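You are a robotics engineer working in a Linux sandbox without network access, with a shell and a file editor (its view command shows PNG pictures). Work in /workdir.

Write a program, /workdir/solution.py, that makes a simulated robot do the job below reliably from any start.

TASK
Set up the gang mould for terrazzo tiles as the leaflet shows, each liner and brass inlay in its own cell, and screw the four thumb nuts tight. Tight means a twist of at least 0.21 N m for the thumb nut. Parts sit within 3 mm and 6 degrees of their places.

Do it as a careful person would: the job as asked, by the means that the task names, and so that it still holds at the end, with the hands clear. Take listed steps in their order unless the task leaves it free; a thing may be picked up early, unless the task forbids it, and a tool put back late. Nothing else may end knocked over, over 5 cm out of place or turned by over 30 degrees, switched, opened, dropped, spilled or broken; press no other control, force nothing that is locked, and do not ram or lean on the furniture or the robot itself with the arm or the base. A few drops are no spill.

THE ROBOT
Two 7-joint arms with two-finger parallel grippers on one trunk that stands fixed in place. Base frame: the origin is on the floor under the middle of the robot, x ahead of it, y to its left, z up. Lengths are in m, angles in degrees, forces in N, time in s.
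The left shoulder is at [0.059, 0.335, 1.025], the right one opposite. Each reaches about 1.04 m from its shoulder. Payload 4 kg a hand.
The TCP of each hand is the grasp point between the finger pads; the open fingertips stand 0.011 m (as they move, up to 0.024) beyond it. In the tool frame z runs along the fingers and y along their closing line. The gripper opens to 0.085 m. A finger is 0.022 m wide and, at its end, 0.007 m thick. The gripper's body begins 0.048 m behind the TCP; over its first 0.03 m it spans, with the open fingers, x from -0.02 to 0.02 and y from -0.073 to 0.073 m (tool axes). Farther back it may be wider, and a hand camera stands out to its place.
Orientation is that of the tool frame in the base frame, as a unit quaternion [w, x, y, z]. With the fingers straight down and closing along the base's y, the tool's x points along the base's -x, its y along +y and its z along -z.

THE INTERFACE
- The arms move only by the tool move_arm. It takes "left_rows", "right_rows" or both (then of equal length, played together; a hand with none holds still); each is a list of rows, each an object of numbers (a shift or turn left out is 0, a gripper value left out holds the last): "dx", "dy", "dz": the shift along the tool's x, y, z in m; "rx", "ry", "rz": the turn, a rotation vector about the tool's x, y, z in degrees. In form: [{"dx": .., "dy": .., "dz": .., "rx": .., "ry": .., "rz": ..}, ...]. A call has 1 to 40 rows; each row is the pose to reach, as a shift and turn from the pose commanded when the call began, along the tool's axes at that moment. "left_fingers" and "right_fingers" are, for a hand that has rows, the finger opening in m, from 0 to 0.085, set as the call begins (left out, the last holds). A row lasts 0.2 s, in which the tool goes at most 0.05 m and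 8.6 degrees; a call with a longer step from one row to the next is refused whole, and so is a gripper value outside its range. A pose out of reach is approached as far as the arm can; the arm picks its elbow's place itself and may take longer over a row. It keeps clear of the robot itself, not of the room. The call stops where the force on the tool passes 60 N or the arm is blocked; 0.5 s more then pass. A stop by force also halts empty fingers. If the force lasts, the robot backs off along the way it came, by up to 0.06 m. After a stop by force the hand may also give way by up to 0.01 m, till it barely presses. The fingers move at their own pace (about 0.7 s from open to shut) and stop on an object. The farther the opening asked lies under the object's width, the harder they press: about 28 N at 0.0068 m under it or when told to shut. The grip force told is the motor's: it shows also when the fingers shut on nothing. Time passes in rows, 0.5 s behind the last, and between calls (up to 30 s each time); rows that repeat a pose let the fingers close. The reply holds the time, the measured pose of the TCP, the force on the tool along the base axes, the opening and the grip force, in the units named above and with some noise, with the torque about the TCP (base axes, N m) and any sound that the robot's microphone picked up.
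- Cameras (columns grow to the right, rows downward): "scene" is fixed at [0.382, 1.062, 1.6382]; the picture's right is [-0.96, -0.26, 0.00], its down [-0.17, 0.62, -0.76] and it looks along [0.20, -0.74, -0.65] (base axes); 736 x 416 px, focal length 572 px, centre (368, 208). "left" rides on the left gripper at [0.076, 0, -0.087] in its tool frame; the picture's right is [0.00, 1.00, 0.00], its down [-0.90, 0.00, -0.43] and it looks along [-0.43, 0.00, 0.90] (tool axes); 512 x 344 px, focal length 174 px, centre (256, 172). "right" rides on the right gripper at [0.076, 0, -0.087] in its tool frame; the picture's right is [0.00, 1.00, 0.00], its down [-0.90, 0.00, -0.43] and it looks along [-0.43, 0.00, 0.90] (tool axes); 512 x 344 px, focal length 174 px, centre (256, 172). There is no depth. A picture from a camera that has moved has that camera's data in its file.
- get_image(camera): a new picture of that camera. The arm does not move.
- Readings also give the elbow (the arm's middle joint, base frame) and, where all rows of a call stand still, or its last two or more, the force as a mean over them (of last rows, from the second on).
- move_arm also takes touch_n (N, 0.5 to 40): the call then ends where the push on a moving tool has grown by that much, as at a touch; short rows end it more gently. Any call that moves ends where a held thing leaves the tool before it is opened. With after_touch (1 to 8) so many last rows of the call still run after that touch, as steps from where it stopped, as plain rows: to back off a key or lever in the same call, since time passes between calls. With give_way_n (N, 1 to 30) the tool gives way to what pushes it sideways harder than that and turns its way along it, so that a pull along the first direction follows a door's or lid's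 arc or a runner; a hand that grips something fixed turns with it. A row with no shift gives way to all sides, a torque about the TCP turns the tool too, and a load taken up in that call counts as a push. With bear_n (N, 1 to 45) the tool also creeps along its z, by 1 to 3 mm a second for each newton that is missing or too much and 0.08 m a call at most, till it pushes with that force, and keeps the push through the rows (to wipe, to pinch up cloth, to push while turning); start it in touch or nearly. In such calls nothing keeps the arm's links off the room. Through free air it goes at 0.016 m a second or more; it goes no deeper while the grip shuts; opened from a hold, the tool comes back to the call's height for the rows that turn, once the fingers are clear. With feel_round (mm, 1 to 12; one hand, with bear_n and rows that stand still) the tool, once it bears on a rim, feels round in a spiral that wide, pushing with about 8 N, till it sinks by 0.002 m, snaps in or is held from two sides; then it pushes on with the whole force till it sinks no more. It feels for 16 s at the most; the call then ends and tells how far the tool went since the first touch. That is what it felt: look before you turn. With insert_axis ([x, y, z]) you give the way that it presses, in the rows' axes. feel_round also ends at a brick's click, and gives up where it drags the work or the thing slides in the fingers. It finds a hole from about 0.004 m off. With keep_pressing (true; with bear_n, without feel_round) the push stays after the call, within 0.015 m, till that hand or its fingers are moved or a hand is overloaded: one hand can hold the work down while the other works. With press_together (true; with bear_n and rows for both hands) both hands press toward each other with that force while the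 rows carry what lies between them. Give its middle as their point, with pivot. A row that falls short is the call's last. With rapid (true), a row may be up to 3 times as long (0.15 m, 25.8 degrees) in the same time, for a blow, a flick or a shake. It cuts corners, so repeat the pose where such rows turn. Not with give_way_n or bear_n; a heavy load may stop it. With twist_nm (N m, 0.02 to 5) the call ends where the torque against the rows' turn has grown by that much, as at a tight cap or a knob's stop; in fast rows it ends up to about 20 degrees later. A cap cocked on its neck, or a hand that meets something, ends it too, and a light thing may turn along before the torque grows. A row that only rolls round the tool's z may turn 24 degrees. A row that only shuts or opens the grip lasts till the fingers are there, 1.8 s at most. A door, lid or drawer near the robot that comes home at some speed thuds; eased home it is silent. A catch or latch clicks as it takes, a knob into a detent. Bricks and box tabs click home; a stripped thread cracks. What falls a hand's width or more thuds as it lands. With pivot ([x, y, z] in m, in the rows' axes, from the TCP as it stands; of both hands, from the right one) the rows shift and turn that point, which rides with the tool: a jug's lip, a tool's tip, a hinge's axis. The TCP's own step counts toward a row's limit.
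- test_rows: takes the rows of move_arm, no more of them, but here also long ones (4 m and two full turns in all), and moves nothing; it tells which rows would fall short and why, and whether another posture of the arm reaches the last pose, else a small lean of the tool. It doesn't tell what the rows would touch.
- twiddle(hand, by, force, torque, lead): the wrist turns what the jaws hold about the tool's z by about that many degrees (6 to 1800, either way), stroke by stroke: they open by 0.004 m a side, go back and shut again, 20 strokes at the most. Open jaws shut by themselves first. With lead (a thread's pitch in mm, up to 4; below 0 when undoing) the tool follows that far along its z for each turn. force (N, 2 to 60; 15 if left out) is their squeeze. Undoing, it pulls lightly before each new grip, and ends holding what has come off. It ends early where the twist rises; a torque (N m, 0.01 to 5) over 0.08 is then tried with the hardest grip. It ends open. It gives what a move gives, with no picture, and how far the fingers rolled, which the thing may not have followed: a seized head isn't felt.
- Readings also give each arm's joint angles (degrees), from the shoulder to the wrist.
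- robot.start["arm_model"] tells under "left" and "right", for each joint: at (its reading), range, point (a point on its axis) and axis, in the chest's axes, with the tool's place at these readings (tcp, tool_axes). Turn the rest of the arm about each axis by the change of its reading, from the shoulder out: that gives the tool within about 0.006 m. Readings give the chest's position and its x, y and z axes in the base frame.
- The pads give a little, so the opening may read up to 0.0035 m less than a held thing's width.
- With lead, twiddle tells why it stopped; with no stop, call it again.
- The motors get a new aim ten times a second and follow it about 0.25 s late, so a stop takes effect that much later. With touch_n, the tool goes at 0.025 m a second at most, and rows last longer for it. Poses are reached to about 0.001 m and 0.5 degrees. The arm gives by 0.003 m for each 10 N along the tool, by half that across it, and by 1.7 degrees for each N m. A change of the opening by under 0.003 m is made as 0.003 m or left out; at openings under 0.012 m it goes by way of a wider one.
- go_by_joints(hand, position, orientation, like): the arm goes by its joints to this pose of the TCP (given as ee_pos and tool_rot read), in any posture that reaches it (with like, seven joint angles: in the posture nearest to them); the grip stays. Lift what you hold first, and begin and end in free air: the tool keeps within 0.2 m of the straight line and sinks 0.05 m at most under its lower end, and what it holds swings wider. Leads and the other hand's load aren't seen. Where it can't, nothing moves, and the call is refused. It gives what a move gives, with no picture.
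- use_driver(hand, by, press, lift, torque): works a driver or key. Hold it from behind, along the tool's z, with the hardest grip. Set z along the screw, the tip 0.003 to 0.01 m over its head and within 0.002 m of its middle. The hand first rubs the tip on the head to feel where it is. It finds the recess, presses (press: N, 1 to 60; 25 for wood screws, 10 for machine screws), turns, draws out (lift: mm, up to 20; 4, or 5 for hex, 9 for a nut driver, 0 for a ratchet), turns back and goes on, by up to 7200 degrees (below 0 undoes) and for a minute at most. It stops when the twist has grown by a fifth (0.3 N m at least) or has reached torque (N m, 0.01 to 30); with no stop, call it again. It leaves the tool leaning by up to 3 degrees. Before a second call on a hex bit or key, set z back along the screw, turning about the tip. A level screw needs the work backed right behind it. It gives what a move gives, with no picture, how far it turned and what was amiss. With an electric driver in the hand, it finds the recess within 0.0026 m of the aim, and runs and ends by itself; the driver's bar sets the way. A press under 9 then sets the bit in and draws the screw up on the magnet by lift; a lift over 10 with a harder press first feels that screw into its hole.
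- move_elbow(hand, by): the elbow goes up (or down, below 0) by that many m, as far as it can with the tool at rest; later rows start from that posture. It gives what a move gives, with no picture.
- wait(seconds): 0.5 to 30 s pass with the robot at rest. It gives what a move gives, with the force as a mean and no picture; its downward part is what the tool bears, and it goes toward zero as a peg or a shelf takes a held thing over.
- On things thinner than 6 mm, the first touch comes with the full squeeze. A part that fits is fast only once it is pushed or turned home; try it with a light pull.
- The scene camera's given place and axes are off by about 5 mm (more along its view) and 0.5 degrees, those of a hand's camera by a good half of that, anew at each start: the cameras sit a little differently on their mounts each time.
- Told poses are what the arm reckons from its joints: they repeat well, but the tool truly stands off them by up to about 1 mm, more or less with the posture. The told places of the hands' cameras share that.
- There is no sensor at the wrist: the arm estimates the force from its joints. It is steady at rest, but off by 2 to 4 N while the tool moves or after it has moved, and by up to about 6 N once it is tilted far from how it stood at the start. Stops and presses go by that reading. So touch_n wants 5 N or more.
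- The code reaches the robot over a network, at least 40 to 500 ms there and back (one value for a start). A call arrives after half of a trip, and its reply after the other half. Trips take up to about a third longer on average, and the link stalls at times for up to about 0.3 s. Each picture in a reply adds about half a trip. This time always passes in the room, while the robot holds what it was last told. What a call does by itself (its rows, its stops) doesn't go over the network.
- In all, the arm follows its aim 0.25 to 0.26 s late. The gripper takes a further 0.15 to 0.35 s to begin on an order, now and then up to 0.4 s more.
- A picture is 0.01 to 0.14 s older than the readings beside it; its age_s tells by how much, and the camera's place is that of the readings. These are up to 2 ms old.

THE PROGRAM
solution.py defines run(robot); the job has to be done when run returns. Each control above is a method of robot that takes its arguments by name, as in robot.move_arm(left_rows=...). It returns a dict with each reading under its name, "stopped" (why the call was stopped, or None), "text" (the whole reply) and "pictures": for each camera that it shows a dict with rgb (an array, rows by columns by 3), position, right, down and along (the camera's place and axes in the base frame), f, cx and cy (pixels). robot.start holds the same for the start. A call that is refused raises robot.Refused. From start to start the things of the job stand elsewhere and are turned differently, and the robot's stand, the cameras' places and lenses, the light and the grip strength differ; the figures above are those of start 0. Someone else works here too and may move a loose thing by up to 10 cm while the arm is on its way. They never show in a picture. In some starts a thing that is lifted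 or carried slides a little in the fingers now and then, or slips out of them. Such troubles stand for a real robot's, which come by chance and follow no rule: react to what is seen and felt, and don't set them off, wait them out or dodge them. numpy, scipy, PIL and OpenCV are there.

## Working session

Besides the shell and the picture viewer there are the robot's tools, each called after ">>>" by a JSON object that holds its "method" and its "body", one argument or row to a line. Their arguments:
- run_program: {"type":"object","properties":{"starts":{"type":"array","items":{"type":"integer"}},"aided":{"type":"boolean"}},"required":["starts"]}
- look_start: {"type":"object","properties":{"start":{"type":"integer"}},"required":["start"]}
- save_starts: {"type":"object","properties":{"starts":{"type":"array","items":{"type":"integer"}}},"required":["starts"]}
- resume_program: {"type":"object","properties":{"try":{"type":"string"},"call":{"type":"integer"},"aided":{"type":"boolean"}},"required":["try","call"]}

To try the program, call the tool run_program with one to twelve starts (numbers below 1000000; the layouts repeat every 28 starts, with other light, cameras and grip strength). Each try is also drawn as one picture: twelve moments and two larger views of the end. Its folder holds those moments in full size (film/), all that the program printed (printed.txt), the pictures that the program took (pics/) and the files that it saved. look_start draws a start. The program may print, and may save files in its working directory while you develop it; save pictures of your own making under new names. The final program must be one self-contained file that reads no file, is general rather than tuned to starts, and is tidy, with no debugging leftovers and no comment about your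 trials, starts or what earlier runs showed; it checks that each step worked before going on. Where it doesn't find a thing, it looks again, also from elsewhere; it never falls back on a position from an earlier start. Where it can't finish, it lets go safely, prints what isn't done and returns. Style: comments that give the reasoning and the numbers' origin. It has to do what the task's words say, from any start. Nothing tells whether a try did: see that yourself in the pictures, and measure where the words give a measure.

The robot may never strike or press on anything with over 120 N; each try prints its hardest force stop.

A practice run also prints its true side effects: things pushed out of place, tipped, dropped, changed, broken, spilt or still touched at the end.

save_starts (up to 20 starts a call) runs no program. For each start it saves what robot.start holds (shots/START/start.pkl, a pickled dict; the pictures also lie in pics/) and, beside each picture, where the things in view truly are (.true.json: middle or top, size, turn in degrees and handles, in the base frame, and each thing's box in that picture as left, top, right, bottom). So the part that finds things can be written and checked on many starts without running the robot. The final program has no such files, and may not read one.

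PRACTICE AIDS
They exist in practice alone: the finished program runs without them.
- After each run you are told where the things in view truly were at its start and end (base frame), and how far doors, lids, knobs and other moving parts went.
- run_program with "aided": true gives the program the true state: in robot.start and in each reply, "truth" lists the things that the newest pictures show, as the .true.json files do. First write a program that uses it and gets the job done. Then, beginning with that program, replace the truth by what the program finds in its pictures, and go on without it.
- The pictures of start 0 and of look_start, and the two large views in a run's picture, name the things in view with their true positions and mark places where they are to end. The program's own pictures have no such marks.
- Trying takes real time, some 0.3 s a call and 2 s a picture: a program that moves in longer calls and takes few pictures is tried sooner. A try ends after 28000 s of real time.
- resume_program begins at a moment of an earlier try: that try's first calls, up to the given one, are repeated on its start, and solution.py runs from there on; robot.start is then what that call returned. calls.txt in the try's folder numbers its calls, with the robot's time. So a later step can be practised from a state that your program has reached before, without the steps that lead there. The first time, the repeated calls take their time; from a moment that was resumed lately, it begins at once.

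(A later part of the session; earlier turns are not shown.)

```bash
cd /workdir && cat src/37_strays.py src/40_arms.py
```

```text
# ---------------------------------------------------------------------------
# Finding a part that has fallen, and may lie anywhere and anyhow
# ---------------------------------------------------------------------------

class Evidence:
    """What a picture says about a missing part: each pixel votes for it or against it.

    A pixel of the part's colour votes for it, unless a known thing there accounts for that colour.
    Deep shadow, which takes all colour away, has no vote.
    """

    # In shade or sheen these are taken for one another.
    ALIKE = {"grey": ("grey", "dark"), "dark": ("dark", "grey"), "brass": ("brass", "yellow"),
             "yellow": ("yellow", "brass")}

    def __init__(self, view, colour, things):
        self.view, alike = view, self.ALIKE.get(colour, [colour])
        ends = view.on_level(np.stack(np.meshgrid(*map(np.arange, view.size)), -1), TABLE)
        shares, known = np.ones(ends.shape[:2]), np.zeros(ends.shape[:2], np.uint8)
        for thing in things:
            back = inv(thing.pose)
            for solid in thing.kind.shape.solids:
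                at = np.nonzero(view.outline([solid], thing.pose))
                enters = solid.span(apply(back, view.eye), apply(back, ends[at]), 0.0)[0]
                wall = view.eye[2] + enters * (TABLE - view.eye[2]) < thing.middle[2] + thing.kind.size[2] / 2 - MM
                same = (thing.kind.colour in alike) | (wall & (thing.kind is SIDES and "grey" in alike))
                known[at] = np.where(enters < shares[at], same, known[at])
                shares[at] = np.minimum(shares[at], enters)
        self.depth = (shares * np.linalg.norm(ends - view.eye, axis=-1)).astype(np.float32)
        shown = view.masks[colour] & ~(view.masks["black"] & (colour == "brass"))
        shown |= view.masks["yellow"] & (colour == "brass")
        shown &= (cv2.dilate(known, np.ones((5, 5))) == 0) & (ends[..., 0] > FRONT - 0.02)
        against = ~np.any([view.masks[name] for name in ("black", *alike)], 0)
        self.votes = cv2.GaussianBlur((shown * np.float32(1) - against) * view.free, (0, 0), 1.0)

    def sees(self, points):
        """The points' pixels, and which of the points no known thing hides."""
        pixels, distance = self.view.project(points), np.linalg.norm(points - self.view.eye, axis=-1)
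        return pixels, self.view.pick(self.depth, pixels) > (distance - 3 * MM) * self.view.pick(self.view.free, pixels)

    def at(self, points):
        pixels, seen = self.sees(points)
        return self.view.pick(self.votes, pixels) * seen

    def weigh(self, surface, edges):
        """The votes within the outline of a surface and the clearness of its edges, in square pixels.

        Both hold many poses' samples, in the room. Also tells which points of the surface are seen.
        """
        view, (points, normals), (places, along, a, b) = self.view, surface, edges
        (pixels, seen), sight = self.sees(points), view.eye - points
        area = np.maximum((normals * sight).sum(-1), 0) * view.focal ** 2 / (sight ** 2).sum(-1) ** 1.5
        votes = (area * view.pick(self.votes, pixels) * seen).sum(-1)
        (pixels, shown), sight = self.sees(places), view.eye - places
        along = view.project(places + along) - pixels
        shown &= (np.maximum((a * sight).sum(-1), (b * sight).sum(-1)) > 0) & view.pick(view.free, pixels)
        clear = view.ridge_at(pixels, along[..., ::-1] * (1, -1)) - BASEL   # what chance gives
        return votes + EDGEW * (clear * shown * np.linalg.norm(along, axis=-1)).sum(-1), seen


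BASEL, EDGEW, SINK = 0.25, 8, 2


def traces(kind, evidence, area, trail, count):
    """Where the pictures agree most that there is something of the kind's colour, near a trail of points."""
    blur, layers = min(kind.size[:2].min() / 4 + 0.004, 0.012) / CELL, []
    heights = TABLE + np.arange(6, 60, 8) * MM
    for z in heights:
        points, votes, total = level_grid(area, z), 0.0, 1.0
        for one in evidence:
            weight = one.view.pick(one.view.free, one.view.project(points)) * nearness(one.view, points)
            votes, total = votes + weight * np.maximum(one.at(points), -0.3), total + weight
        layers.append(cv2.GaussianBlur(np.maximum(votes / total, 0), (0, 0), blur))
    score, height, found = np.max(layers, 0), heights[np.argmax(layers, 0)], []
    # A part that falls comes to rest within a hand's breadth or so, and nobody moves one farther.
    score /= 1 + (KDTree(np.array(trail)[:, :2]).query(points[..., :2])[0] / 0.1) ** 4
    while len(found) < count and score.max() > 0.05:
        at = np.unravel_index(score.argmax(), score.shape)
        found.append(np.r_[points[at][:2], height[at], score[at]])
        score[np.linalg.norm(points - points[at], axis=-1) < 0.05] = 0
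    return found


def surface_of(kind, count):
    """Points scattered evenly over a kind's hull, and its outward normals there."""
    hull, random = ConvexHull(kind.corners), np.random.default_rng(0)
    corners = kind.corners[hull.simplices]
    areas = np.linalg.norm(np.cross(corners[:, 1] - corners[:, 0], corners[:, 2] - corners[:, 0]), axis=1)
    faces = np.searchsorted(np.cumsum(areas), (np.arange(count) + 0.5) / count * areas.sum())
    shares = random.dirichlet(np.ones(3), count)
    return (corners[faces] * shares[..., None]).sum(1), hull.equations[faces, :3] * hull.area / count


def grope(kind, point, evidence, count):
    """Poses near a point at which the kind's outline takes in the most votes, best first.

    Many random poses each climb by random steps that get smaller.
    """
    random = np.random.default_rng(0)
    surface = np.array(surface_of(kind, 120))
    edges = kind.shape.samples[kind.shape.samples[:, 13] == 0]
    stride = len(edges) / 120
    edges = edges[(np.arange(120) * stride).astype(int)]
    edges = np.array([edges[:, :3], edges[:, 3:6] * edges[:, 12:13] * stride, edges[:, 6:9], edges[:, 9:12]])
    for samples in (surface, edges):
        samples[0] -= kind.middle
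    arms = np.sqrt((kind.size ** 2).sum() - kind.size ** 2) / 2   # how far a turn about each axis carries the corners
    whole = sum(np.linalg.norm(surface[1], axis=1).sum() / 4 * one.view.focal ** 2 / ((point - one.view.eye) ** 2).sum()
                for one in evidence)

    def votes(turns, places):
        placed = [samples[:, None] @ np.swapaxes(turns, 1, 2) for samples in (surface, edges)]
        for samples in placed:
            samples[0] += places[:, None]
        scores, seen = zip(*[one.weigh(*placed) for one in evidence])
        return sum(scores) - SINK * whole * (1 - np.any(seen, 0).mean(1))   # what no picture sees is sunk in

    turns, places = Rotation.random(400, random).as_matrix(), np.tile(point, (400, 1))
    scores = votes(turns, places)
    for number, step in enumerate(np.geomspace(kind.size.max() / 5, 0.5 * MM, 200)):
        turned = turns @ Rotation.from_rotvec(random.normal(0, np.minimum(step / arms, 0.5), places.shape)).as_matrix()
        moved = places + (turns @ random.normal(0, step * kind.size ** 0.5 / kind.size.max() ** 0.5 / 2, places.shape)[..., None])[..., 0]
        trials = votes(turned, moved)
        better = trials > scores
        turns[better], places[better], scores[better] = turned[better], moved[better], trials[better]
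        keep = np.argsort(-scores)[:max(400 - 3 * number, 60)]
        turns, places, scores = turns[keep], places[keep], scores[keep]
    poses = []
    for rotation, place in zip(turns, places):
        pose = shift(*place)
        pose[:3, :3] = rotation
        pose = pose @ shift(*-kind.middle)
        if all(differ(kind, pose, other) > 3 * MM for other in poses):
            poses.append(pose)
    return poses[:count]


def differ(kind, a, b):
    """How far the corners of a part in one pose are at most from those in another."""
    return np.linalg.norm(apply(a, kind.corners)[:, None] - apply(b, kind.corners), axis=-1).min(1).max()


def flipped(kind, pose):
    """The poses in which a part's main body has the same outline as in this one."""
    core = shift(*kind.middle if kind is DIVIDERS else kind.shape.solids[0].middle)
    return [pose @ core @ turn(axis, 180) @ inv(core) for axis in (X, Y, Z)]


def squared(kind, pose):
    """A pose that is close to one of the part's ways to lie on a level, made exactly that."""
    faces = kind.hull.normals @ pose[:3, :3].T
    down = faces[faces[:, 2].argmin()]
    if down[2] < -np.cos(4 * DEG):
        middle = shift(*apply(pose, kind.middle))
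        pose = middle @ from_step(np.r_[0, 0, 0, np.cross(Z, down)]) @ inv(middle) @ pose
    # A part that is the same either way up is taken to be upright.
    return flipped(kind, pose)[1] if kind.reversible and tilt_of(pose) > 90 else pose


def locate(kind, point, evidence, others, room):
    """The best pose of a part that lies near a point in any attitude, with its merit."""
    views = [one.view for one in evidence]

    def refined(start, doubt):
        fit = fit_shape(kind.shape, start, views, doubt, others, (4, 3, 2, 1.5), shift(*kind.middle))
        return merit(kind, fit, views, others) * (1.0 if room.bears(kind, fit.pose) else 0.6), fit.pose

    doubt, starts = spread(3, 3, 3, 8, 8, 8), grope(kind, point, evidence, 8)
    finds = [refined(pose, doubt) for start in starts for pose in [start] + flipped(kind, start)]
    finds += [refined(pose, doubt) for pose in [best(finds)[1]] + flipped(kind, best(finds)[1])]
    score, pose = best(finds)
    return score, squared(kind, pose)


# ---------------------------------------------------------------------------
# The arms
# ---------------------------------------------------------------------------

HANDS = ("left", "right")
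SIGN = {"left": 1, "right": -1}          # the right arm is the left one's mirror image
DOWN = turn(Y, 180)                      # fingers down, camera toward the robot
UPPER_ARM, FOREARM, WRIST = 0.4208, 0.3143, 0.3095   # lengths, from the arm model
REACH = 0.731                            # shoulder to wrist, with the elbow still bent by 12 degrees
OPEN = 0.085


def shoulder(hand):
    return np.array([0.06, 0.33 * SIGN[hand], 1.025])


def posture(hand, tools):
    """For tool poses (one or many): shoulder-to-wrist distance and joint angles, elbow up."""
    mirror = np.array([1, SIGN[hand], 1])
    axes = tools[..., :3, :3] * mirror * mirror[:, None]
    way = (tools[..., :3, 3] - WRIST * tools[..., :3, 2] - shoulder(hand)) * mirror
    stretch = np.linalg.norm(way, axis=-1)
    span = np.clip(stretch, 0.2, UPPER_ARM + FOREARM - 1e-4)
    heading = np.arctan2(way[..., 1], way[..., 0])
    lift = np.arccos(way[..., 2] / stretch) - np.arccos(
        (UPPER_ARM ** 2 + span ** 2 - FOREARM ** 2) / (2 * UPPER_ARM * span))
    bend = np.arccos((span ** 2 - UPPER_ARM ** 2 - FOREARM ** 2) / (2 * UPPER_ARM * FOREARM))
    forearm = Rotation.from_euler("ZY", np.stack([heading, lift + bend], -1).reshape(-1, 2))
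    wrist = np.swapaxes(forearm.as_matrix().reshape(axes.shape), -1, -2) @ axes
    joints = [-heading, lift, 0 * lift, bend, np.arctan2(wrist[..., 1, 2], wrist[..., 0, 2]),
              np.arccos(np.clip(wrist[..., 2, 2], -1, 1)), np.arctan2(-wrist[..., 2, 1], wrist[..., 2, 0])]
    return stretch, np.stack(joints, -1) / DEG


def tool_pose(position, twist, lean=np.zeros(3)):
    """Fingers down, leant by a rotation vector and then twisted about the vertical (degrees)."""
    return shift(*position) @ turn(Z, twist) @ turn(lean, 1) @ DOWN


def twist_and_lean(tool):
    twist = yaw_of(tool @ DOWN)
    return twist, to_step(turn(Z, -twist) @ tool @ DOWN)[3:] / DEG


def within_reach(hand, tool):
    """The tool pose, drawn level toward the shoulder as far as its reach demands."""
    way = tool[:3, 3] - WRIST * tool[:3, 2] - shoulder(hand)
    level = np.linalg.norm(way[:2])
    excess = level - np.sqrt(max(REACH ** 2 - way[2] ** 2, 0.01))
    return shift(*(-way[:2] / level * excess)) @ tool if excess > 0 else tool


def path(hand, start, goal, pace=0.04, swing=8.0):
    """Poses from start to goal, at most `pace` m and `swing` degrees apart."""
    (twist, lean), (last_twist, last_lean) = twist_and_lean(start), twist_and_lean(goal)
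    # The last joint cannot go round, so the twist goes the way that this joint has to.
    change = posture(hand, goal)[1] - posture(hand, start)[1]
    wanted = -SIGN[hand] * (change[6] + change[0] + 0.5 * change[4])
    twisting = wanted + wrap(last_twist - twist - wanted)
    if max(apart(start, goal) / np.array([0.1, 15])) < 1:
        twisting = wrap(twisting)
    way, leaning = goal[:3, 3] - start[:3, 3], last_lean - lean
    angle = np.hypot(np.linalg.norm(leaning), twisting)
    for count in itertools.count(int(max(np.linalg.norm(way) / pace, angle / swing)) + 1):
        poses = [within_reach(hand, tool_pose(
            start[:3, 3] + share * way, twist + share * twisting, lean + share * leaning))
            for share in np.arange(1, count + 1) / count]
        steps = np.array([apart(a, b) for a, b in zip([start] + poses, poses)])
        if (steps.max(0) < (0.049, 8.5)).all() or count > 150:   # a row's limits
            return poses


def passable(hand, poses):
    """Whether the wrist can follow these poses: off its stops and never straight."""
    wrist = posture(hand, np.array(poses))[1][:, 4:]
    return (np.abs(wrist) < (150, 115, 168)).all() and wrist[:, 1].min() > 12 and (
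        np.abs(np.diff(wrist, axis=0)) < 35).all()


def abreast(poses, point):
    """The pose on the way through the poses that is nearest to a point."""
    way = [a @ from_step(share * to_step(inv(a) @ b))
           for a, b in zip(poses, poses[1:]) for share in np.linspace(0, 1, 21)]
    return min(way, key=lambda pose: np.linalg.norm(pose[:3, 3] - point))


class Arm:
    """One arm with its gripper and camera."""

    STICK = spread(0.3, 0.3, 0.3, 0.12, 0.12, 0.12)   # how far the tool comes to rest off its aim

    def __init__(self, robot, hand, readings):
        self.robot, self.hand, self.readings = robot, hand, readings
        self.lens = Lens()
        self.resync()

    @property
    def pose(self):
        w, x, y, z = self.readings[self.hand + "_tool_rot"]
        pose = shift(*self.readings[self.hand + "_ee_pos"])
        pose[:3, :3] = Rotation.from_quat([x, y, z, w]).as_matrix()
        return pose

    @property
    def joints(self):
        return np.array(self.readings[self.hand + "_joint angles"])

    @property
    def opening(self):
        return self.readings[self.hand + "_gripper_width"]

    @property
    def force(self):
        mean = self.readings.get(self.hand + "_mean force")
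        return np.array(mean or self.readings[self.hand + "_force"])

    def note(self, reply):
        for hand in HANDS:
            self.readings.pop(hand + "_mean force", None)
        self.readings.update(reply)
        return reply["stopped"]

    def resync(self, aim=None):
        """Rows count from the commanded pose; where a call has lost track of it, take a guess."""
        self.aim, self.doubt = self.pose if aim is None else aim, np.diag((3 * self.STICK) ** 2)

    def follow(self, goal):
        """Keep track of the commanded pose over a free move, with a Kalman filter.

        Rows are relative, so a slight error of the aim's turn grows into a shift on a
        long move; and a single reading is off by as much as the joints stick.
        """
        back = inv(goal) @ self.aim
        carry = np.kron(np.eye(2), back[:3, :3])
        carry[:3, 3:] = np.cross(back[:3, 3], back[:3, :3].T).T
        doubt = carry @ self.doubt @ carry.T + np.diag((0.3 * self.STICK) ** 2)
        gain = doubt @ np.linalg.inv(doubt + np.diag(self.STICK ** 2))
        self.aim = goal @ from_step(gain @ to_step(inv(goal) @ self.pose))
        self.doubt = doubt - gain @ doubt
        if self.is_off(goal):
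            self.resync()

    def is_off(self, goal):
        return max(apart(goal, self.pose) / np.array([3 * MM, 2])) > 1

    def rows(self, poses):
        steps = [to_step(inv(self.aim) @ pose) / (1, 1, 1, DEG, DEG, DEG) for pose in poses]
        return [dict(zip(("dx", "dy", "dz", "rx", "ry", "rz"), map(float, step))) for step in steps]

    def play(self, poses, fingers=None, free=True, **options):
        """Go through the poses, one a row; returns why the arm stopped early, if it did."""
        if fingers is not None:
            options[self.hand + "_fingers"] = float(np.clip(fingers, 0.0, OPEN))
        while poses:
            # A call has 40 rows at most, and a row's rotation must stay under half a turn.
            count = next((i for i, pose in enumerate(poses[:40])
                          if apart(self.aim, pose)[1] > 170), min(len(poses), 40))
            batch, poses = poses[:count], poses[count:]
            options[self.hand + "_rows"] = self.rows(batch)
            stopped = self.note(self.robot.move_arm(**options))
            if stopped and "touch_n" in options:   # the command stays on the way, abreast of the tool
                self.resync(abreast([self.aim] + batch, self.pose[:3, 3]))
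            elif stopped or "bear_n" in options:
                self.resync()
            elif "out of reach" in self.readings["text"] and self.is_off(batch[-1]):
                self.resync()
                stopped = "the arm fell short"
            elif free and not poses:
                self.follow(batch[-1])
            else:
                self.aim = batch[-1]
            if stopped:
                return stopped
        return None

    def move(self, *goals, pace=0.04, **options):
        poses = []
        for goal in goals:
            poses += path(self.hand, poses[-1] if poses else self.aim, goal, pace)
        return self.play(poses + poses[-1:], **options)

    def press(self, *goals, pace, force):
        """A move that may end in contact; tells whether the push grew to this force."""
        return self.move(*goals, pace=pace, touch_n=force, free=False) and self.readings["stopped"]

    def swing(self, goal):
        """Go by the joints into the elbow-up posture, which leaves the wrist the most play."""
        goal = within_reach(self.hand, goal)
        x, y, z, w = Rotation.from_matrix(goal[:3, :3]).as_quat()
        try:
            self.note(self.robot.go_by_joints(
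                hand=self.hand, position=goal[:3, 3].tolist(), orientation=[w, x, y, z],
                like=posture(self.hand, goal)[1].tolist()))
        except self.robot.Refused:
            return False
        self.resync()
        return True

    def look(self):
        picture = self.robot.get_image(camera=self.hand)["pictures"][self.hand]
        return View(picture, self.lens, self.opening)
```

```bash
cd /workdir && cat src/50_plan.py src/55_seats.py
```

```text
# ---------------------------------------------------------------------------
# Planning: which hand takes a part, how, and whether it has to set it down on the way
# ---------------------------------------------------------------------------

@functools.cache
def hand_points(opening):
    """Points on the hand at an opening in whole mm, closest on the fingers."""
    points = np.concatenate([wire(solid, solid.radius / 6) for solid in hand_at(opening).solids])
    return points[points[:, 2] > -0.26]


def form_grips(name, width, y, low, high, floors):
    faces = {"round": 12, "square": 2, "hexagon": 3}[name]
    return [(0, y, face * 180 / faces, width, low, high, floors) for face in range(faces)]


def grips_of(kind):
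    """Pairs of faces to grip: place, closing direction, width, foot, top, fingertip heights (mm)."""
    if kind is SIDES:
        return [(x, 0, 90, BAR[1], 0, SIDE, (5, 12)) for x in (0, -15, 15, -28, 28)]
    if kind is STRAPS:
        return [(x, 0, 90, BAR[1], 0, STRAP, (-1.5, 1)) for x in (0, -12, 12)]
    if kind is DIVIDERS:
        return [(0, 0, 90, 7.8, 0, 41, (20, 30)), (0, 0, 0, 34, 27, 41, (29.5,))]
    if kind is NUTS:   # each pad on two teeth
        return [(0, 0, angle, 30, HUB, NUT, (3.5,)) for angle in range(15, 180, 30)]
    if kind in INLAYS.values():
        return form_grips(kind.name.split()[0], kind.size[0] / MM, 0, 0, INLAY, (4, 10))
    # A liner. Fingers hardly fit between two of them, so there it is held by its boss.
    grips = [(0, y, 0, 48.3, 0, LINER, (1.3,)) for y in (12, 0)] + [(0, 0, 90, 68.3, 0, LINER, (1.3,))]
    if kind.colour in FORMS:
        grips += form_grips(FORMS[kind.colour], BOSSES[kind.colour], BOSS_Y, LINER, BOSS, (LINER + 0.4,))
    return grips


def pivots_of(kind):
    """The pairs of faces about which a part can be turned over; the last figure is half their length."""
    if kind is DIVIDERS:   # high on its ends, so that the fingertips clear the bench when it stands
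        return [(0, 0, 0, 78.8, 10, 27, 3.9)]
    if kind is NUTS:
        return [(0, 0, 75, 30, HUB, NUT, 5)]
    if kind in INLAYS.values():   # a hexagon on its side is taken by two corners
        return [(0, 0, 90, kind.size[1] / MM, 0, INLAY, 15 if kind.period == 90 else 5)]
    if kind in LINERS.values():
        return [(0, 0, 0, 48.3, 0, LINER, 34), (0, 0, 90, 68.3, 0, LINER, 24)]
    return []


class Grasps:
    """All ways to hold a kind of part: tool poses in its frame, widths and costs.

    The hand may lean about its closing line, which keeps the pads flat on the part
    and draws the wrist back toward the shoulder; most of the mould is out of reach
    of an upright hand. A lean above zero puts the camera on the upper side. Leaning
    one way to take a toppled part and the other way to leave it gives it a quarter turn.
    """

    POINTS = np.array(list(itertools.product(np.arange(-10.5, 11), np.arange(0.5, PAD[1]))))   # of a pad

    def __init__(self, kind, toppled):
        self.kind, self.found = kind, []
        for x, y, closing, width, foot, top, floors in grips_of(kind):
            frame = flat(x * MM, y * MM, (foot + top) / 2 * MM, closing)
            # A leaning part is placed too poorly for the low boss to be a safe hold.
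            extra = (x / 22) ** 2 + 4 * (toppled and foot == LINER)
            for lean, floor in itertools.product(range(-30, 51, 5), floors):
                self.add(frame, width, (np.inf, (top - foot) / 2), lean, floor - (foot + top) / 2, 0, extra)
        for pivot, quarter in itertools.product(pivots_of(kind) * toppled, range(4)):
            x, y, closing, width, foot, top, half = pivot
            frame = flat(x * MM, y * MM, (foot + top) / 2 * MM, closing) @ turn(X, 90 * quarter)
            face = np.roll([half, (top - foot) / 2], quarter)
            ground = apply(inv(frame), kind.corners)[:, 2].min() / MM
            floors = {max(ground + 1, face[1] - depth) for depth in (6, 11, 18)}
            for lean, floor, aside in itertools.product(range(-40, 66, 5), floors, (0, -3, 3)):
                self.add(frame, width, face, lean, floor, aside, 0.2 * abs(aside))
        self.tools, self.widths, self.costs, self.corners = map(np.array, zip(*self.found))

    def add(self, frame, width, face, lean, floor, aside, extra):
        """A grasp on two faces of this half length and height, which lie across the frame's x."""
        sin, cos = np.sin(lean * DEG), np.cos(lean * DEG)
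        tip = floor + PAD[0] / 2 * abs(sin)
        along, up = self.POINTS @ (-cos, sin), tip + self.POINTS @ (sin, cos)
        along = along[np.abs(up) < face[1]]
        # The patch in which pad and part touch is centred on the faces.
        offset = aside - along.sum() / max(len(along), 1)
        area = (np.abs(along + offset) < face[0]).sum()
        if area < 30:
            return
        ahead, cost = tip_ahead(width * MM), (lean / (25 if lean > 0 else 14)) ** 2 + 100 / area + extra
        local = shift(offset * MM, 0, tip * MM) @ turn(Y, lean) @ DOWN @ shift(z=-ahead)
        # For a quick check: the corners of the fingertips and of the camera, which meet things first.
        corners = np.r_[prism(rectangle(PAD[0], width + 7), ahead / MM, ahead / MM)[::2], [(106, 0, -76)]] * MM
        for flip in (-90, 90):
            tool = frame @ turn(Z, flip) @ local
            points = apply(tool, hand_points(round(width + 4)))
            if min(solid.gap(points).min() for solid in self.kind.shape.solids) > 0.5 * MM:
                self.found.append((tool, width * MM, cost, apply(tool, corners)))


grasps_of = functools.cache(Grasps)


def strain(hand, tools, rise, spare=4):
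    """The cost of tool poses for an arm that must also get `rise` above them; inf if it can't.

    A plan keeps some mm and degrees to spare, for what a closer look will change.
    """
    stretch, joints = posture(hand, tools)
    stretch = np.maximum(stretch, posture(hand, raised(tools, rise))[0])
    bend, roll, pitch, spin = np.moveaxis(np.abs(joints[..., 3:]), -1, 0)
    able = (stretch < REACH - spare * MM) & (tools[..., 2, 2] < -0.4)
    able &= np.max([bend - 140, roll - 114, 14 - pitch, pitch - 114, spin - 164], 0) < -spare
    cost = (np.maximum(stretch - 0.70, 0) / 0.03) ** 2 + (np.maximum(spin - 120, 0) / 50) ** 2
    return np.where(able, cost + (np.maximum(35 - pitch, 0) / 20) ** 2, np.inf)


def way_in(tool):
    """The direction from which the hand comes to a part: from above, in the plane of its pads."""
    return unit(Z - tool[:3, 1] * tool[2, 1])


def crowding(room, tool, width):
    """The cost of the fingers' nearness to other things, and the play that suits them best."""
    if room.gaps(apply(tool, hand_points(round(width / MM)))).min() < 0.6 * MM:
        return np.inf, 0.0
    choice = 0.0, 0.0
    for play in (6 * MM, 4 * MM, 2.5 * MM, 1.6 * MM):   # on each side of the part
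        if play <= choice[0]:
            break
        points = apply(tool, hand_points(round(min(width + 2 * play, OPEN) / MM)))
        points = points[points[:, 2] < TABLE + 0.15]
        # Heights are better known than places, so the check starts a little way up.
        track = points + np.array([3, 9, 16, 25, 36, 50])[:, None, None] * MM * way_in(tool)
        choice = max(choice, (min(play, room.gaps(track).min()), play))
    return ((1.8 * MM / choice[0]) ** 2 if choice[0] > 0.9 * MM else np.inf), choice[1]


class Site:
    """Poses of a part, with the cost of each grasp there (hand by pose by grasp).

    The full check for collisions is slow, so it is made only for entries that look best.
    """

    def __init__(self, grasps, poses, room, rise=0.03):
        self.grasps, self.poses, self.room = grasps, np.array(poses), room
        self.costs, self.plays = np.full((2, len(poses), len(grasps.tools)), np.inf), {}
        for i, pose in enumerate(self.poses):
            tools = pose @ grasps.tools
            some = np.flatnonzero(tools[:, 2, 2] < 0)
            some = some[room.gaps(apply(pose, grasps.corners[some])).min(1) > 0] if len(some) else some
            for hand in (0, 1) if len(some) else ():
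                self.costs[hand, i, some] = strain(HANDS[hand], tools[some], rise)

    def settled(self, pose, grasp):
        """True if this entry's cost is final already; it is made so otherwise."""
        if (pose, grasp) in self.plays:
            return True
        cost, self.plays[pose, grasp] = crowding(self.room, self.tool(pose, grasp), self.grasps.widths[grasp])
        self.costs[:, pose, grasp] += cost
        return False

    def tool(self, pose, grasp):
        return self.poses[pose] @ self.grasps.tools[grasp]


class Carry:
    """One planned pick and place; a pose that isn't given is the best one for the grasp."""

    def __init__(self, hand, grasp, source, goal, start=None, end=None):
        start, end = (site.costs[hand, :, grasp].argmin() if pose is None else pose
                      for site, pose in ((source, start), (goal, end)))
        self.hand, self.grip, self.width = HANDS[hand], source.grasps.tools[grasp], source.grasps.widths[grasp]
        self.origin, self.target = source.poses[start], goal.poses[end]
        self.sound = source.settled(start, grasp) and goal.settled(end, grasp)
        self.play = source.plays[start, grasp]
        self.cost = source.costs[hand, start, grasp] + goal.costs[hand, end, grasp] + source.grasps.costs[grasp]
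        if self.sound:
            ends = [raised(tool, 0.05) for tool in (source.tool(start, grasp), goal.tool(end, grasp))]
            if not passable(self.hand, path(self.hand, *ends)):
                goal.costs[hand, end, grasp], self.sound = np.inf, False


def cheapest(costs):
    return np.unravel_index(costs.argmin(), costs.shape)


def plan_direct(source, goal):
    for _ in range(4000):
        total = source.costs.min(1) + goal.costs.min(1) + source.grasps.costs
        if not np.isfinite(total.min()):
            break
        carry = Carry(*cheapest(total), source, goal)
        if carry.sound:
            return carry
    return None


def plan_relay(source, spots, goal):
    """The first leg of the best way by one of the spots, and the cost of both legs."""
    for _ in range(1000):
        first, second = (spots.costs + (site.costs.min(1) + site.grasps.costs)[:, None] for site in (source, goal))
        total = first.min((0, 2)) + second.min((0, 2))
        spot = total.argmin()
        if not np.isfinite(total[spot]):
            break
        there = Carry(*cheapest(first[:, spot]), source, spots, end=spot)
        on = Carry(*cheapest(second[:, spot]), spots, goal, start=spot)
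        if there.sound and on.sound:
            return there, total[spot]
    return None, np.inf


def free_spots(kind, room, base):
    """Poses at which a part would stand flat and clear: on the bench, a board or the base."""
    long = kind.size[0] > 0.1
    outline = rectangle(*kind.size[:2]) if long else polygon(np.hypot(*kind.size[:2]) / 2, 4, first=45) * 1.1
    shares = np.linspace(-1, 1, 40 if long else 9)
    patch = np.array([(*(outline.max(0) * (u, v)), 0) for u in shares for v in (-1, -0.5, 0, 0.5, 1)])
    grid = np.array(list(itertools.product(np.arange(-0.36, 0.37, 0.02), np.arange(-0.18, 0.13, 0.01))))
    spots = []
    for level, yaw in itertools.product((BOARD, TABLE, base[2, 3] + PLATE * MM), (0, 90) if long else (0,)):
        places = apply(levelled(base), np.c_[grid, np.zeros(len(grid))]) * (1, 1, 0) + level * Z
        points = places[:, None] + apply(turn(Z, yaw_of(base) + yaw), patch)
        borne = ((room.gaps(points - MM * Z) < 0) & (room.gaps(points + MM * Z) > 0)).all(1)
        borne &= points[..., 0].min(1) > FRONT + 0.02
        space = room.gaps(points + 12 * MM * Z).min(1) + room.gaps(points + 3 * MM * Z).min(1)
        for i in np.argsort(-space * borne, kind="stable")[:(borne & (space > 10 * MM)).sum()]:
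            if all(np.linalg.norm(places[i] - spot[:3, 3]) > 0.05 for spot in spots):
                spots.append(flat(*places[i], yaw_of(base) + yaw))
    spots.sort(key=lambda spot: np.linalg.norm(spot[:2, 3] - base[:2, 3] + (0.05, 0)))
    return [spot @ turn(Z, yaw) for spot in spots[:16] for yaw in range(0, 360, 180 if long else 30)]


def alike(kind, pose):
    """The poses in which a part looks the same as in this one."""
    return [pose @ turn(Z, yaw) for yaw in range(0, 360, kind.period or 15)]


def with_first_turn(kind, costs, axis):
    """A nut is turned in by a tooth before the hand lets go, and its targets lie a tooth apart."""
    return np.maximum(costs, np.roll(costs, 1, axis)) if kind is NUTS else costs


def plan_righting(thing, room, base):
    """The next carry that stands a toppled part up on a free spot, or turns it half way there."""
    kind, grasps = thing.kind, grasps_of(thing.kind, True)
    spots = free_spots(kind, room, base)
    source, goal = Site(grasps, alike(kind, thing.pose), room), Site(grasps, spots, room)
    direct = plan_direct(source, goal) if spots else None
    if direct or not spots or not pivots_of(kind):
        return direct
    spin = {DIVIDERS: 90, NUTS: 15}.get(kind, 0)
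    on_edge = [rested(kind, spot @ turn(Y, 90) @ turn(Z, spin + flip) @ shift(*-kind.middle), spot[2, 3])
               for spot in spots[:120] for flip in (0, 180)]
    return plan_relay(source, Site(grasps, on_edge, room), goal)[0]


def plan_carry(thing, targets, rise, room, base):
    """The next carry for a part, whether it ends at a target, and the cost of the whole way."""
    extra = 2.0   # what setting a part down and taking it anew is worth
    if askew(thing.pose):   # from a level place it is taken more exactly
        righting = plan_righting(thing, room, base)
        if righting:
            return righting, False, righting.cost + 5 * extra
    grasps = grasps_of(thing.kind, False)
    source, goal = Site(grasps, [thing.pose], room), Site(grasps, targets, room, rise)
    goal.costs = with_first_turn(thing.kind, goal.costs, 1)
    direct = plan_direct(source, goal)
    cost = direct.cost if direct else np.inf
    if cost > extra + 3:
        spots = free_spots(thing.kind, room, base)
        relay, both = plan_relay(source, Site(grasps, spots, room), goal) if spots else (None, cost)
        if both + extra < cost:
            return relay, False, both + extra
    return direct, True, cost


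def plan_landing(kind, hand, start, grip, width, targets, rise, room):
    """The best target for a part that is in the hand already, and the fingers' play there."""
    tools = np.array(targets) @ grip
    costs, finds = with_first_turn(kind, strain(hand, tools, rise, 0), 0), []
    for i in np.argsort(costs)[:np.isfinite(costs).sum()]:
        cost, play = crowding(room, tools[i], width)
        if passable(hand, path(hand, start, raised(tools[i], 0.05))):   # a tight place is left to the touch
            finds.append((-min(cost, 50) - costs[i] - apart(start, tools[i])[1] / 90, targets[i], max(play, 0.0016)))
    return best(finds)[1:] if finds else None


def plan_strokes(place, room):
    """How to turn a nut: hand, tool pose (in the nut's frame) as a stroke begins, and its angle.

    A stroke takes in whole teeth. The far nuts need a lean toward the shoulder, which turns
    away with the stroke, so their strokes are shorter.
    """
    step, strokes = 10, (120, 90, 60, 30)
    site = Site(grasps_of(NUTS, False), [place @ turn(Z, -angle) for angle in range(0, 360, step)], room)
    for _ in range(300):
        worst = np.maximum.accumulate([np.roll(site.costs, -i, 1) for i in range(strokes[0] // step + 1)])
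        total = np.array([worst[angle // step] + 300 / angle for angle in strokes]) + 3 * site.grasps.costs
        stroke, hand, first, grasp = cheapest(total)
        if not np.isfinite(total.min()):
            break
        poses = (first + np.arange(strokes[stroke] // step + 1)) % len(site.poses)
        if all([site.settled(pose, grasp) for pose in poses]):
            if passable(HANDS[hand], [site.tool(pose, grasp) for pose in poses]):
                return HANDS[hand], inv(place) @ site.tool(first, grasp), strokes[stroke]
            site.costs[hand, first, grasp] = np.inf
    return None


# ---------------------------------------------------------------------------
# The leaflet: where each part goes, in the order of its steps
# ---------------------------------------------------------------------------

class Seat:
    """A place in the mould.

    `entry` is how far above it a part first meets what guides it, and `rest` how far above
    it the hand may have to leave the part.
    """

    def __init__(self, name, kind, x, y, z, yaw, entry, rest=0.0, on=None):
        self.name, self.kind, self.on = name, kind, on
        self.local, self.entry, self.rest = flat(x * MM, y * MM, z * MM, yaw), entry * MM, rest * MM
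        self.thing = None   # the part that sits here
        self.turned, self.tight = 0.0, False   # of a nut: degrees so far, and whether it is done


def leaflet():
    """The seats, step by step, in the base's frame (an inlay's in its liner's)."""
    lines = {"pin side": STUDS[-1][1], "plain side": STUDS[0][1]}
    liners = {colour: Seat(colour + " liner", LINERS[colour], cell * PITCH, 0, PLATE, 0, PIN_TOP - PLATE)
              for colour, cell in CELLS.items()}
    return [
        [Seat("slotted side, " + name, SIDES, 0, y, PLATE, 180 * (y > 0), STUD_TOP - PLATE)
         for name, y in lines.items()],
        # Green has no boss to hold it by, so it comes first, while it has no neighbours.
        [liners[colour] for colour in ("green", "red", "blue", "yellow")],
        [Seat(kind.name, kind, 0, BOSS_Y, LINER, 0, BOSS - LINER, on=liners[colour])
         for colour, kind in INLAYS.items()],
        [Seat(f"divider {slot + 3}", DIVIDERS, slot * PITCH, 0, PLATE, 90, SIDE) for slot in range(-2, 3)],
        # A strap is so thin that the fingertips may land on the side before it does.
        [Seat("strap, " + name, STRAPS, 0, y, PLATE + SIDE, 0, STUD_TOP - PLATE - SIDE, 2.2)
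         for name, y in lines.items()],
        # A nut sinks by 1.7 mm over the stud's tapered end; from there on it has to be turned.
        [Seat(f"thumb nut {i + 1}", NUTS, x, y, TOP, 0, STUD_TOP - TOP, STUD_TOP - TOP - 1.7)
         for i, (x, y) in enumerate(STUDS)],
    ]


def working_place(base, room):
    """Where to slide the base so that the hands reach its far side best.

    It stays within 43 mm and 12 degrees of where it was, and 4 mm off other things.
    """
    rim = np.array([(*point, 0) for point in np.linspace(
        rectangle(*BASE.size[:2]), np.roll(rectangle(*BASE.size[:2]), 1, 0), 30).reshape(-1, 2)])
    rim = np.r_[rim + 5 * MM * Z, rim + PLATE * MM * Z]
    moves = [step for step in itertools.product(range(-42, 1, 2), range(-40, 41, 8), range(-12, 13, 2))
             if np.hypot(*step[:2]) < 43]
    poses = np.array([[shift(x * MM * share, y * MM * share) @ base @ turn(Z, yaw * share)
                       for share in (0.5, 1)] for x, y, yaw in moves])
    points = np.einsum("nsij,pj->nspi", poses[..., :3, :3], rim) + poses[..., None, :3, 3]
    least = min(4 * MM, room.gaps(apply(base, rim)).min())
    poses = poses[room.gaps(points).min((1, 2)) >= least, 1]
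    far = np.sign(base[0, 1])
    seats = poses @ flat(0, far * STUDS[-1][1] * MM, PLATE * MM, 0)
    site = Site(grasps_of(SIDES, False), seats, room, 0.05)
    cost = np.minimum((site.costs + site.grasps.costs).min((0, 2)), 100 + 1000 * seats[:, 0, 3])
    way = np.array([apart(base, pose) for pose in poses])
    return poses[(cost + (way[:, 0] / 0.08) ** 2 + (way[:, 1] / 20) ** 2).argmin()]
```

```bash
cd /workdir && cat src/60_bench.py
```

```text
# ---------------------------------------------------------------------------
# What lies on the bench
# ---------------------------------------------------------------------------

# Kinds of one colour and size are looked for together, and the large ones first.
LARGE = [[BASE], [SIDES], [STRAPS], *([kind] for kind in LINERS.values()), [DIVIDERS]]
SMALL = [list(INLAYS.values()), [NUTS]]
PARTS = list(itertools.chain(*LARGE, *SMALL))[1:]


class Trouble(Exception):
    """A step did not go as it should."""


@functools.lru_cache(2)
def mould_with(seats):
    """The base and the parts in these seats as one body."""
    shape = Shape().join(BASE.shape, np.eye(4))
    for seat in seats:
        shape.join(seat.kind.shape, seat.on.local @ seat.local if seat.on else seat.local)
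    return Kind("mould", shape, BASE.colour, 1, 360)


class Bench:
    """The things that have been found, and the leaflet's seats."""

    def __init__(self):
        self.things, self.steps = [], leaflet()
        self.seats = [seat for step in self.steps for seat in step]
        self.trails = {}     # by colour: where missing parts were last known to be
        self.begun = False   # once parts have been handled, they may have fallen

    def all_of(self, *kinds):
        return [thing for thing in self.things if thing.kind in kinds]

    def missing(self, kinds):
        return [kind for kind in kinds for _ in range(kind.count - len(self.all_of(kind)))]

    def loose(self, *kinds):
        return [thing for thing in self.all_of(*kinds) if all(seat.thing is not thing for seat in self.seats)]

    @property
    def parts(self):
        return [thing for thing in self.things if thing.kind.colour != "wood"]

    @property
    def base(self):
        return self.all_of(BASE)[0]

    def place_of(self, seat):
        return (seat.on.thing if seat.on else self.base).pose @ seat.local

    def room(self, without=None):
        return Room([thing for thing in self.things if thing is not without])

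    def around(self, pose, *without, reach=0.1):
        """The parts that may hide one at this pose from a camera."""
        return [(thing.kind.shape, thing.pose) for thing in self.parts if thing not in without
                and np.linalg.norm(thing.middle - pose[:3, 3]) < reach + thing.kind.size[0] / 2]

    def forget(self, thing, origin=None):
        """Count a part as missing: it is near where it was thought to be, or on its way there."""
        way = np.linspace(thing.middle if origin is None else origin[:3, 3], thing.middle, 20)
        self.trails.setdefault(thing.kind.colour, []).extend(way)
        self.things.remove(thing)

    def find(self, kinds, views):
        """Look in the pictures for the parts of these kinds that are not yet known."""
        missing, finds = self.missing(kinds), []
        if missing:
            room = self.room() if self.all_of(TRAY) else None   # of no use without the boards
            taken = [(thing.kind, thing.pose) for thing in self.parts]
            for guess in guesses(missing[0], views, BENCH, len(missing) + 4, taken):
                finds += [(*identify(kind, guess, views, self.around(guess), room), kind)
                          for kind in dict.fromkeys(missing)]
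        for score, pose, kind in sorted(finds, key=lambda find: -find[0]):
            self.add(score, pose, kind, not self.begun and not askew(pose))

    def add(self, score, pose, kind, sure):
        """Take a find for true if it is good enough and isn't a known part over again."""
        twice = (Room(self.parts).gaps(apply(pose, kind.body) + 2 * MM * Z) < 0).mean() > 0.15
        if score > FOUND and self.missing([kind]) and not twice:
            self.things.append(Thing(kind, pose, sure))
            note("found", kind.name, score, pose)

    def find_boards(self, views):
        """Each board is looked for under what it carries at the start."""
        for board, kinds in ((RACK, [STRAPS, SIDES]), (LINER_TRAY, LINERS.values()), (TRAY, [DIVIDERS])):
            load = np.array([thing.middle for thing in self.all_of(*kinds)])
            if len(load) and self.missing([board]):
                self.things.append(Thing(board, find_board(board, load, views)))
                self.things += [Thing(CRADLE, thing.pose) for thing in self.all_of(*kinds) if board is TRAY]

    def find_all(self, views):
        """Check the known parts and look for all others, as they would lie if nothing had fallen."""
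        built = any(seat.thing for seat in self.seats)
        if built:
            self.refit_mould(views)
        for thing in self.loose(*PARTS, *[BASE] * (not built)):
            kind, near = thing.kind, best_views(thing.kind, thing.pose, views, 1)
            others, room, score = self.around(thing.pose, thing), self.room(thing), 0.0
            if near:
                score, thing.pose = follow_up(kind, thing.pose, near[0], others, room)
            if score < 1.5 * FOUND:
                note("gone", kind.name, score)
                self.forget(thing)
        for group in LARGE:
            self.find(group, views)
        self.find_boards(views)
        for group in SMALL:
            self.find(group, views)

    def strays(self, kind, views):
        """Points at which a missing part may lie."""
        found = traces(kind, [Evidence(view, kind.colour, self.things) for view in views], BENCH,
                       self.trails.get(kind.colour) or [thing.middle for thing in self.all_of(TRAY, BASE)], 3)
        note("traces", kind.name, *np.round(found, 3))
        return [trace[:3] for trace in found]

    def examine(self, kind, point, views):
        """Look for a missing part of this kind or its rivals near a point, in pictures from all round it."""
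        if np.linalg.norm(point - self.base.middle) < 0.2 and kind is not BASE:
            self.refit_mould(views)
        evidence, room = [Evidence(view, kind.colour, self.things) for view in views], self.room()
        reach = kind.size.max() / 4 + 0.02
        for trace in traces(kind, evidence, np.array([point[:2] - reach, point[:2] + reach]), [point], 1):
            point = trace[:3]
        others, finds = self.around(shift(*point)), []
        for rival in dict.fromkeys(self.missing(kind.rivals)):
            score, pose = locate(rival, point, evidence, others, room)
            guess = flat(*apply(pose, rival.middle)[:2], BOARD, yaw_of(pose))
            finds += [(score, pose, rival), (*identify(rival, guess, views, others, room), rival)]
            for seat in self.seats:
                if seat.kind is rival and not seat.thing and (not seat.on or seat.on.thing):
                    place = self.place_of(seat)
                    if np.linalg.norm(place[:3, 3] - point) < reach:
                        fit = fit_shape(rival.shape, place, views, spread(1, 1, 0.5, 0.3, 0.3, 2), others)
                        finds.append((HABIT * merit(rival, fit, views, others), fit.pose, rival))
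        note("examined", kind.name, *[find[0] for find in finds], best(finds)[1])
        self.add(*best(finds), True)

    def confirm(self, thing, view):
        """Take a close look at a loose part; False if it is, or lies, other than was thought."""
        kind, was = thing.kind, thing.pose
        others, room = self.around(was, thing), self.room(thing)
        finds = [(*follow_up(kind, was, view, others, room), kind)]
        finds += [(*identify(rival, was, [view], others, room), rival) for rival in kind.rivals
                  if not askew(was) and (self.loose(rival) or self.missing([rival]))]
        note("confirm", kind.name, *[find[0] for find in finds], inv(was) @ best(finds)[1])
        score, pose, seen = best(finds)
        if score < FOUND:
            raise Trouble(f"the {kind.name} is not where it was")
        for other in self.loose(seen) if seen is not kind else ():
            other.kind = kind
        thing.kind, thing.pose = seen, min(alike(seen, pose), key=lambda pose: apart(was, pose)[1])
        thing.sure = askew(pose) == askew(was)
        return seen is kind and max(apart(was, thing.pose) / np.array([4 * MM, 6])) < 1

    def move_mould(self, pose):
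        """Give the base a new pose; what has been built on it goes along."""
        change, self.base.pose = pose @ inv(self.base.pose), pose
        for seat in self.seats:
            if seat.thing:
                seat.thing.pose = change @ seat.thing.pose

    def refit_mould(self, views):
        """Fit the base with all that is built on it, but for the nuts, whose teeth may stand anyhow."""
        seats = tuple(seat for seat in self.seats if seat.thing and seat.kind is not NUTS)
        mould, was = mould_with(seats), self.base.pose
        others = self.around(was, self.base, *[seat.thing for seat in seats], reach=0.2)
        views = best_views(mould, was, views, 3)
        starts = [was, *sweep(mould, [was], lattice(X, Y), views, others)]
        fits = [fit_shape(mould.shape, start, views, spread(3, 3, 0.1, 0.03, 0.03, 2), others)
                for start in starts]
        support, fit = best(zip((fits[0].support * HABIT, fits[1].support), fits))
        note("mould", fits[0].support, fits[1].support, round(fit.length), inv(was) @ fit.pose)
        if support < 0.22:
            raise Trouble("the mould is not where it was")
        self.move_mould(flat(*fit.pose[:2, 3], TABLE, yaw_of(fit.pose)))

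    def adopt(self, seat):
        """Count a loose part as seated if it has come to lie in this seat."""
        for thing in self.loose(seat.kind):
            for pose in alike(seat.kind, self.place_of(seat)):
                if max(apart(pose, thing.pose) / np.array([3 * MM, 8])) < 1:
                    seat.thing, thing.pose = thing, pose
        return seat.thing

    def seated(self, seat, view, play):
        """Fit the part in a seat within the given play; gives its merit and its offset."""
        thing, others = seat.thing, self.around(seat.thing.pose, seat.thing)
        fit = fit_shape(thing.kind.shape, thing.pose, [view], play, others)
        score = merit(thing.kind, fit, [view], others)
        note("seated", seat.name, score, fit.support, round(fit.length), inv(thing.pose) @ fit.pose)
        return score, inv(thing.pose) @ fit.pose
```

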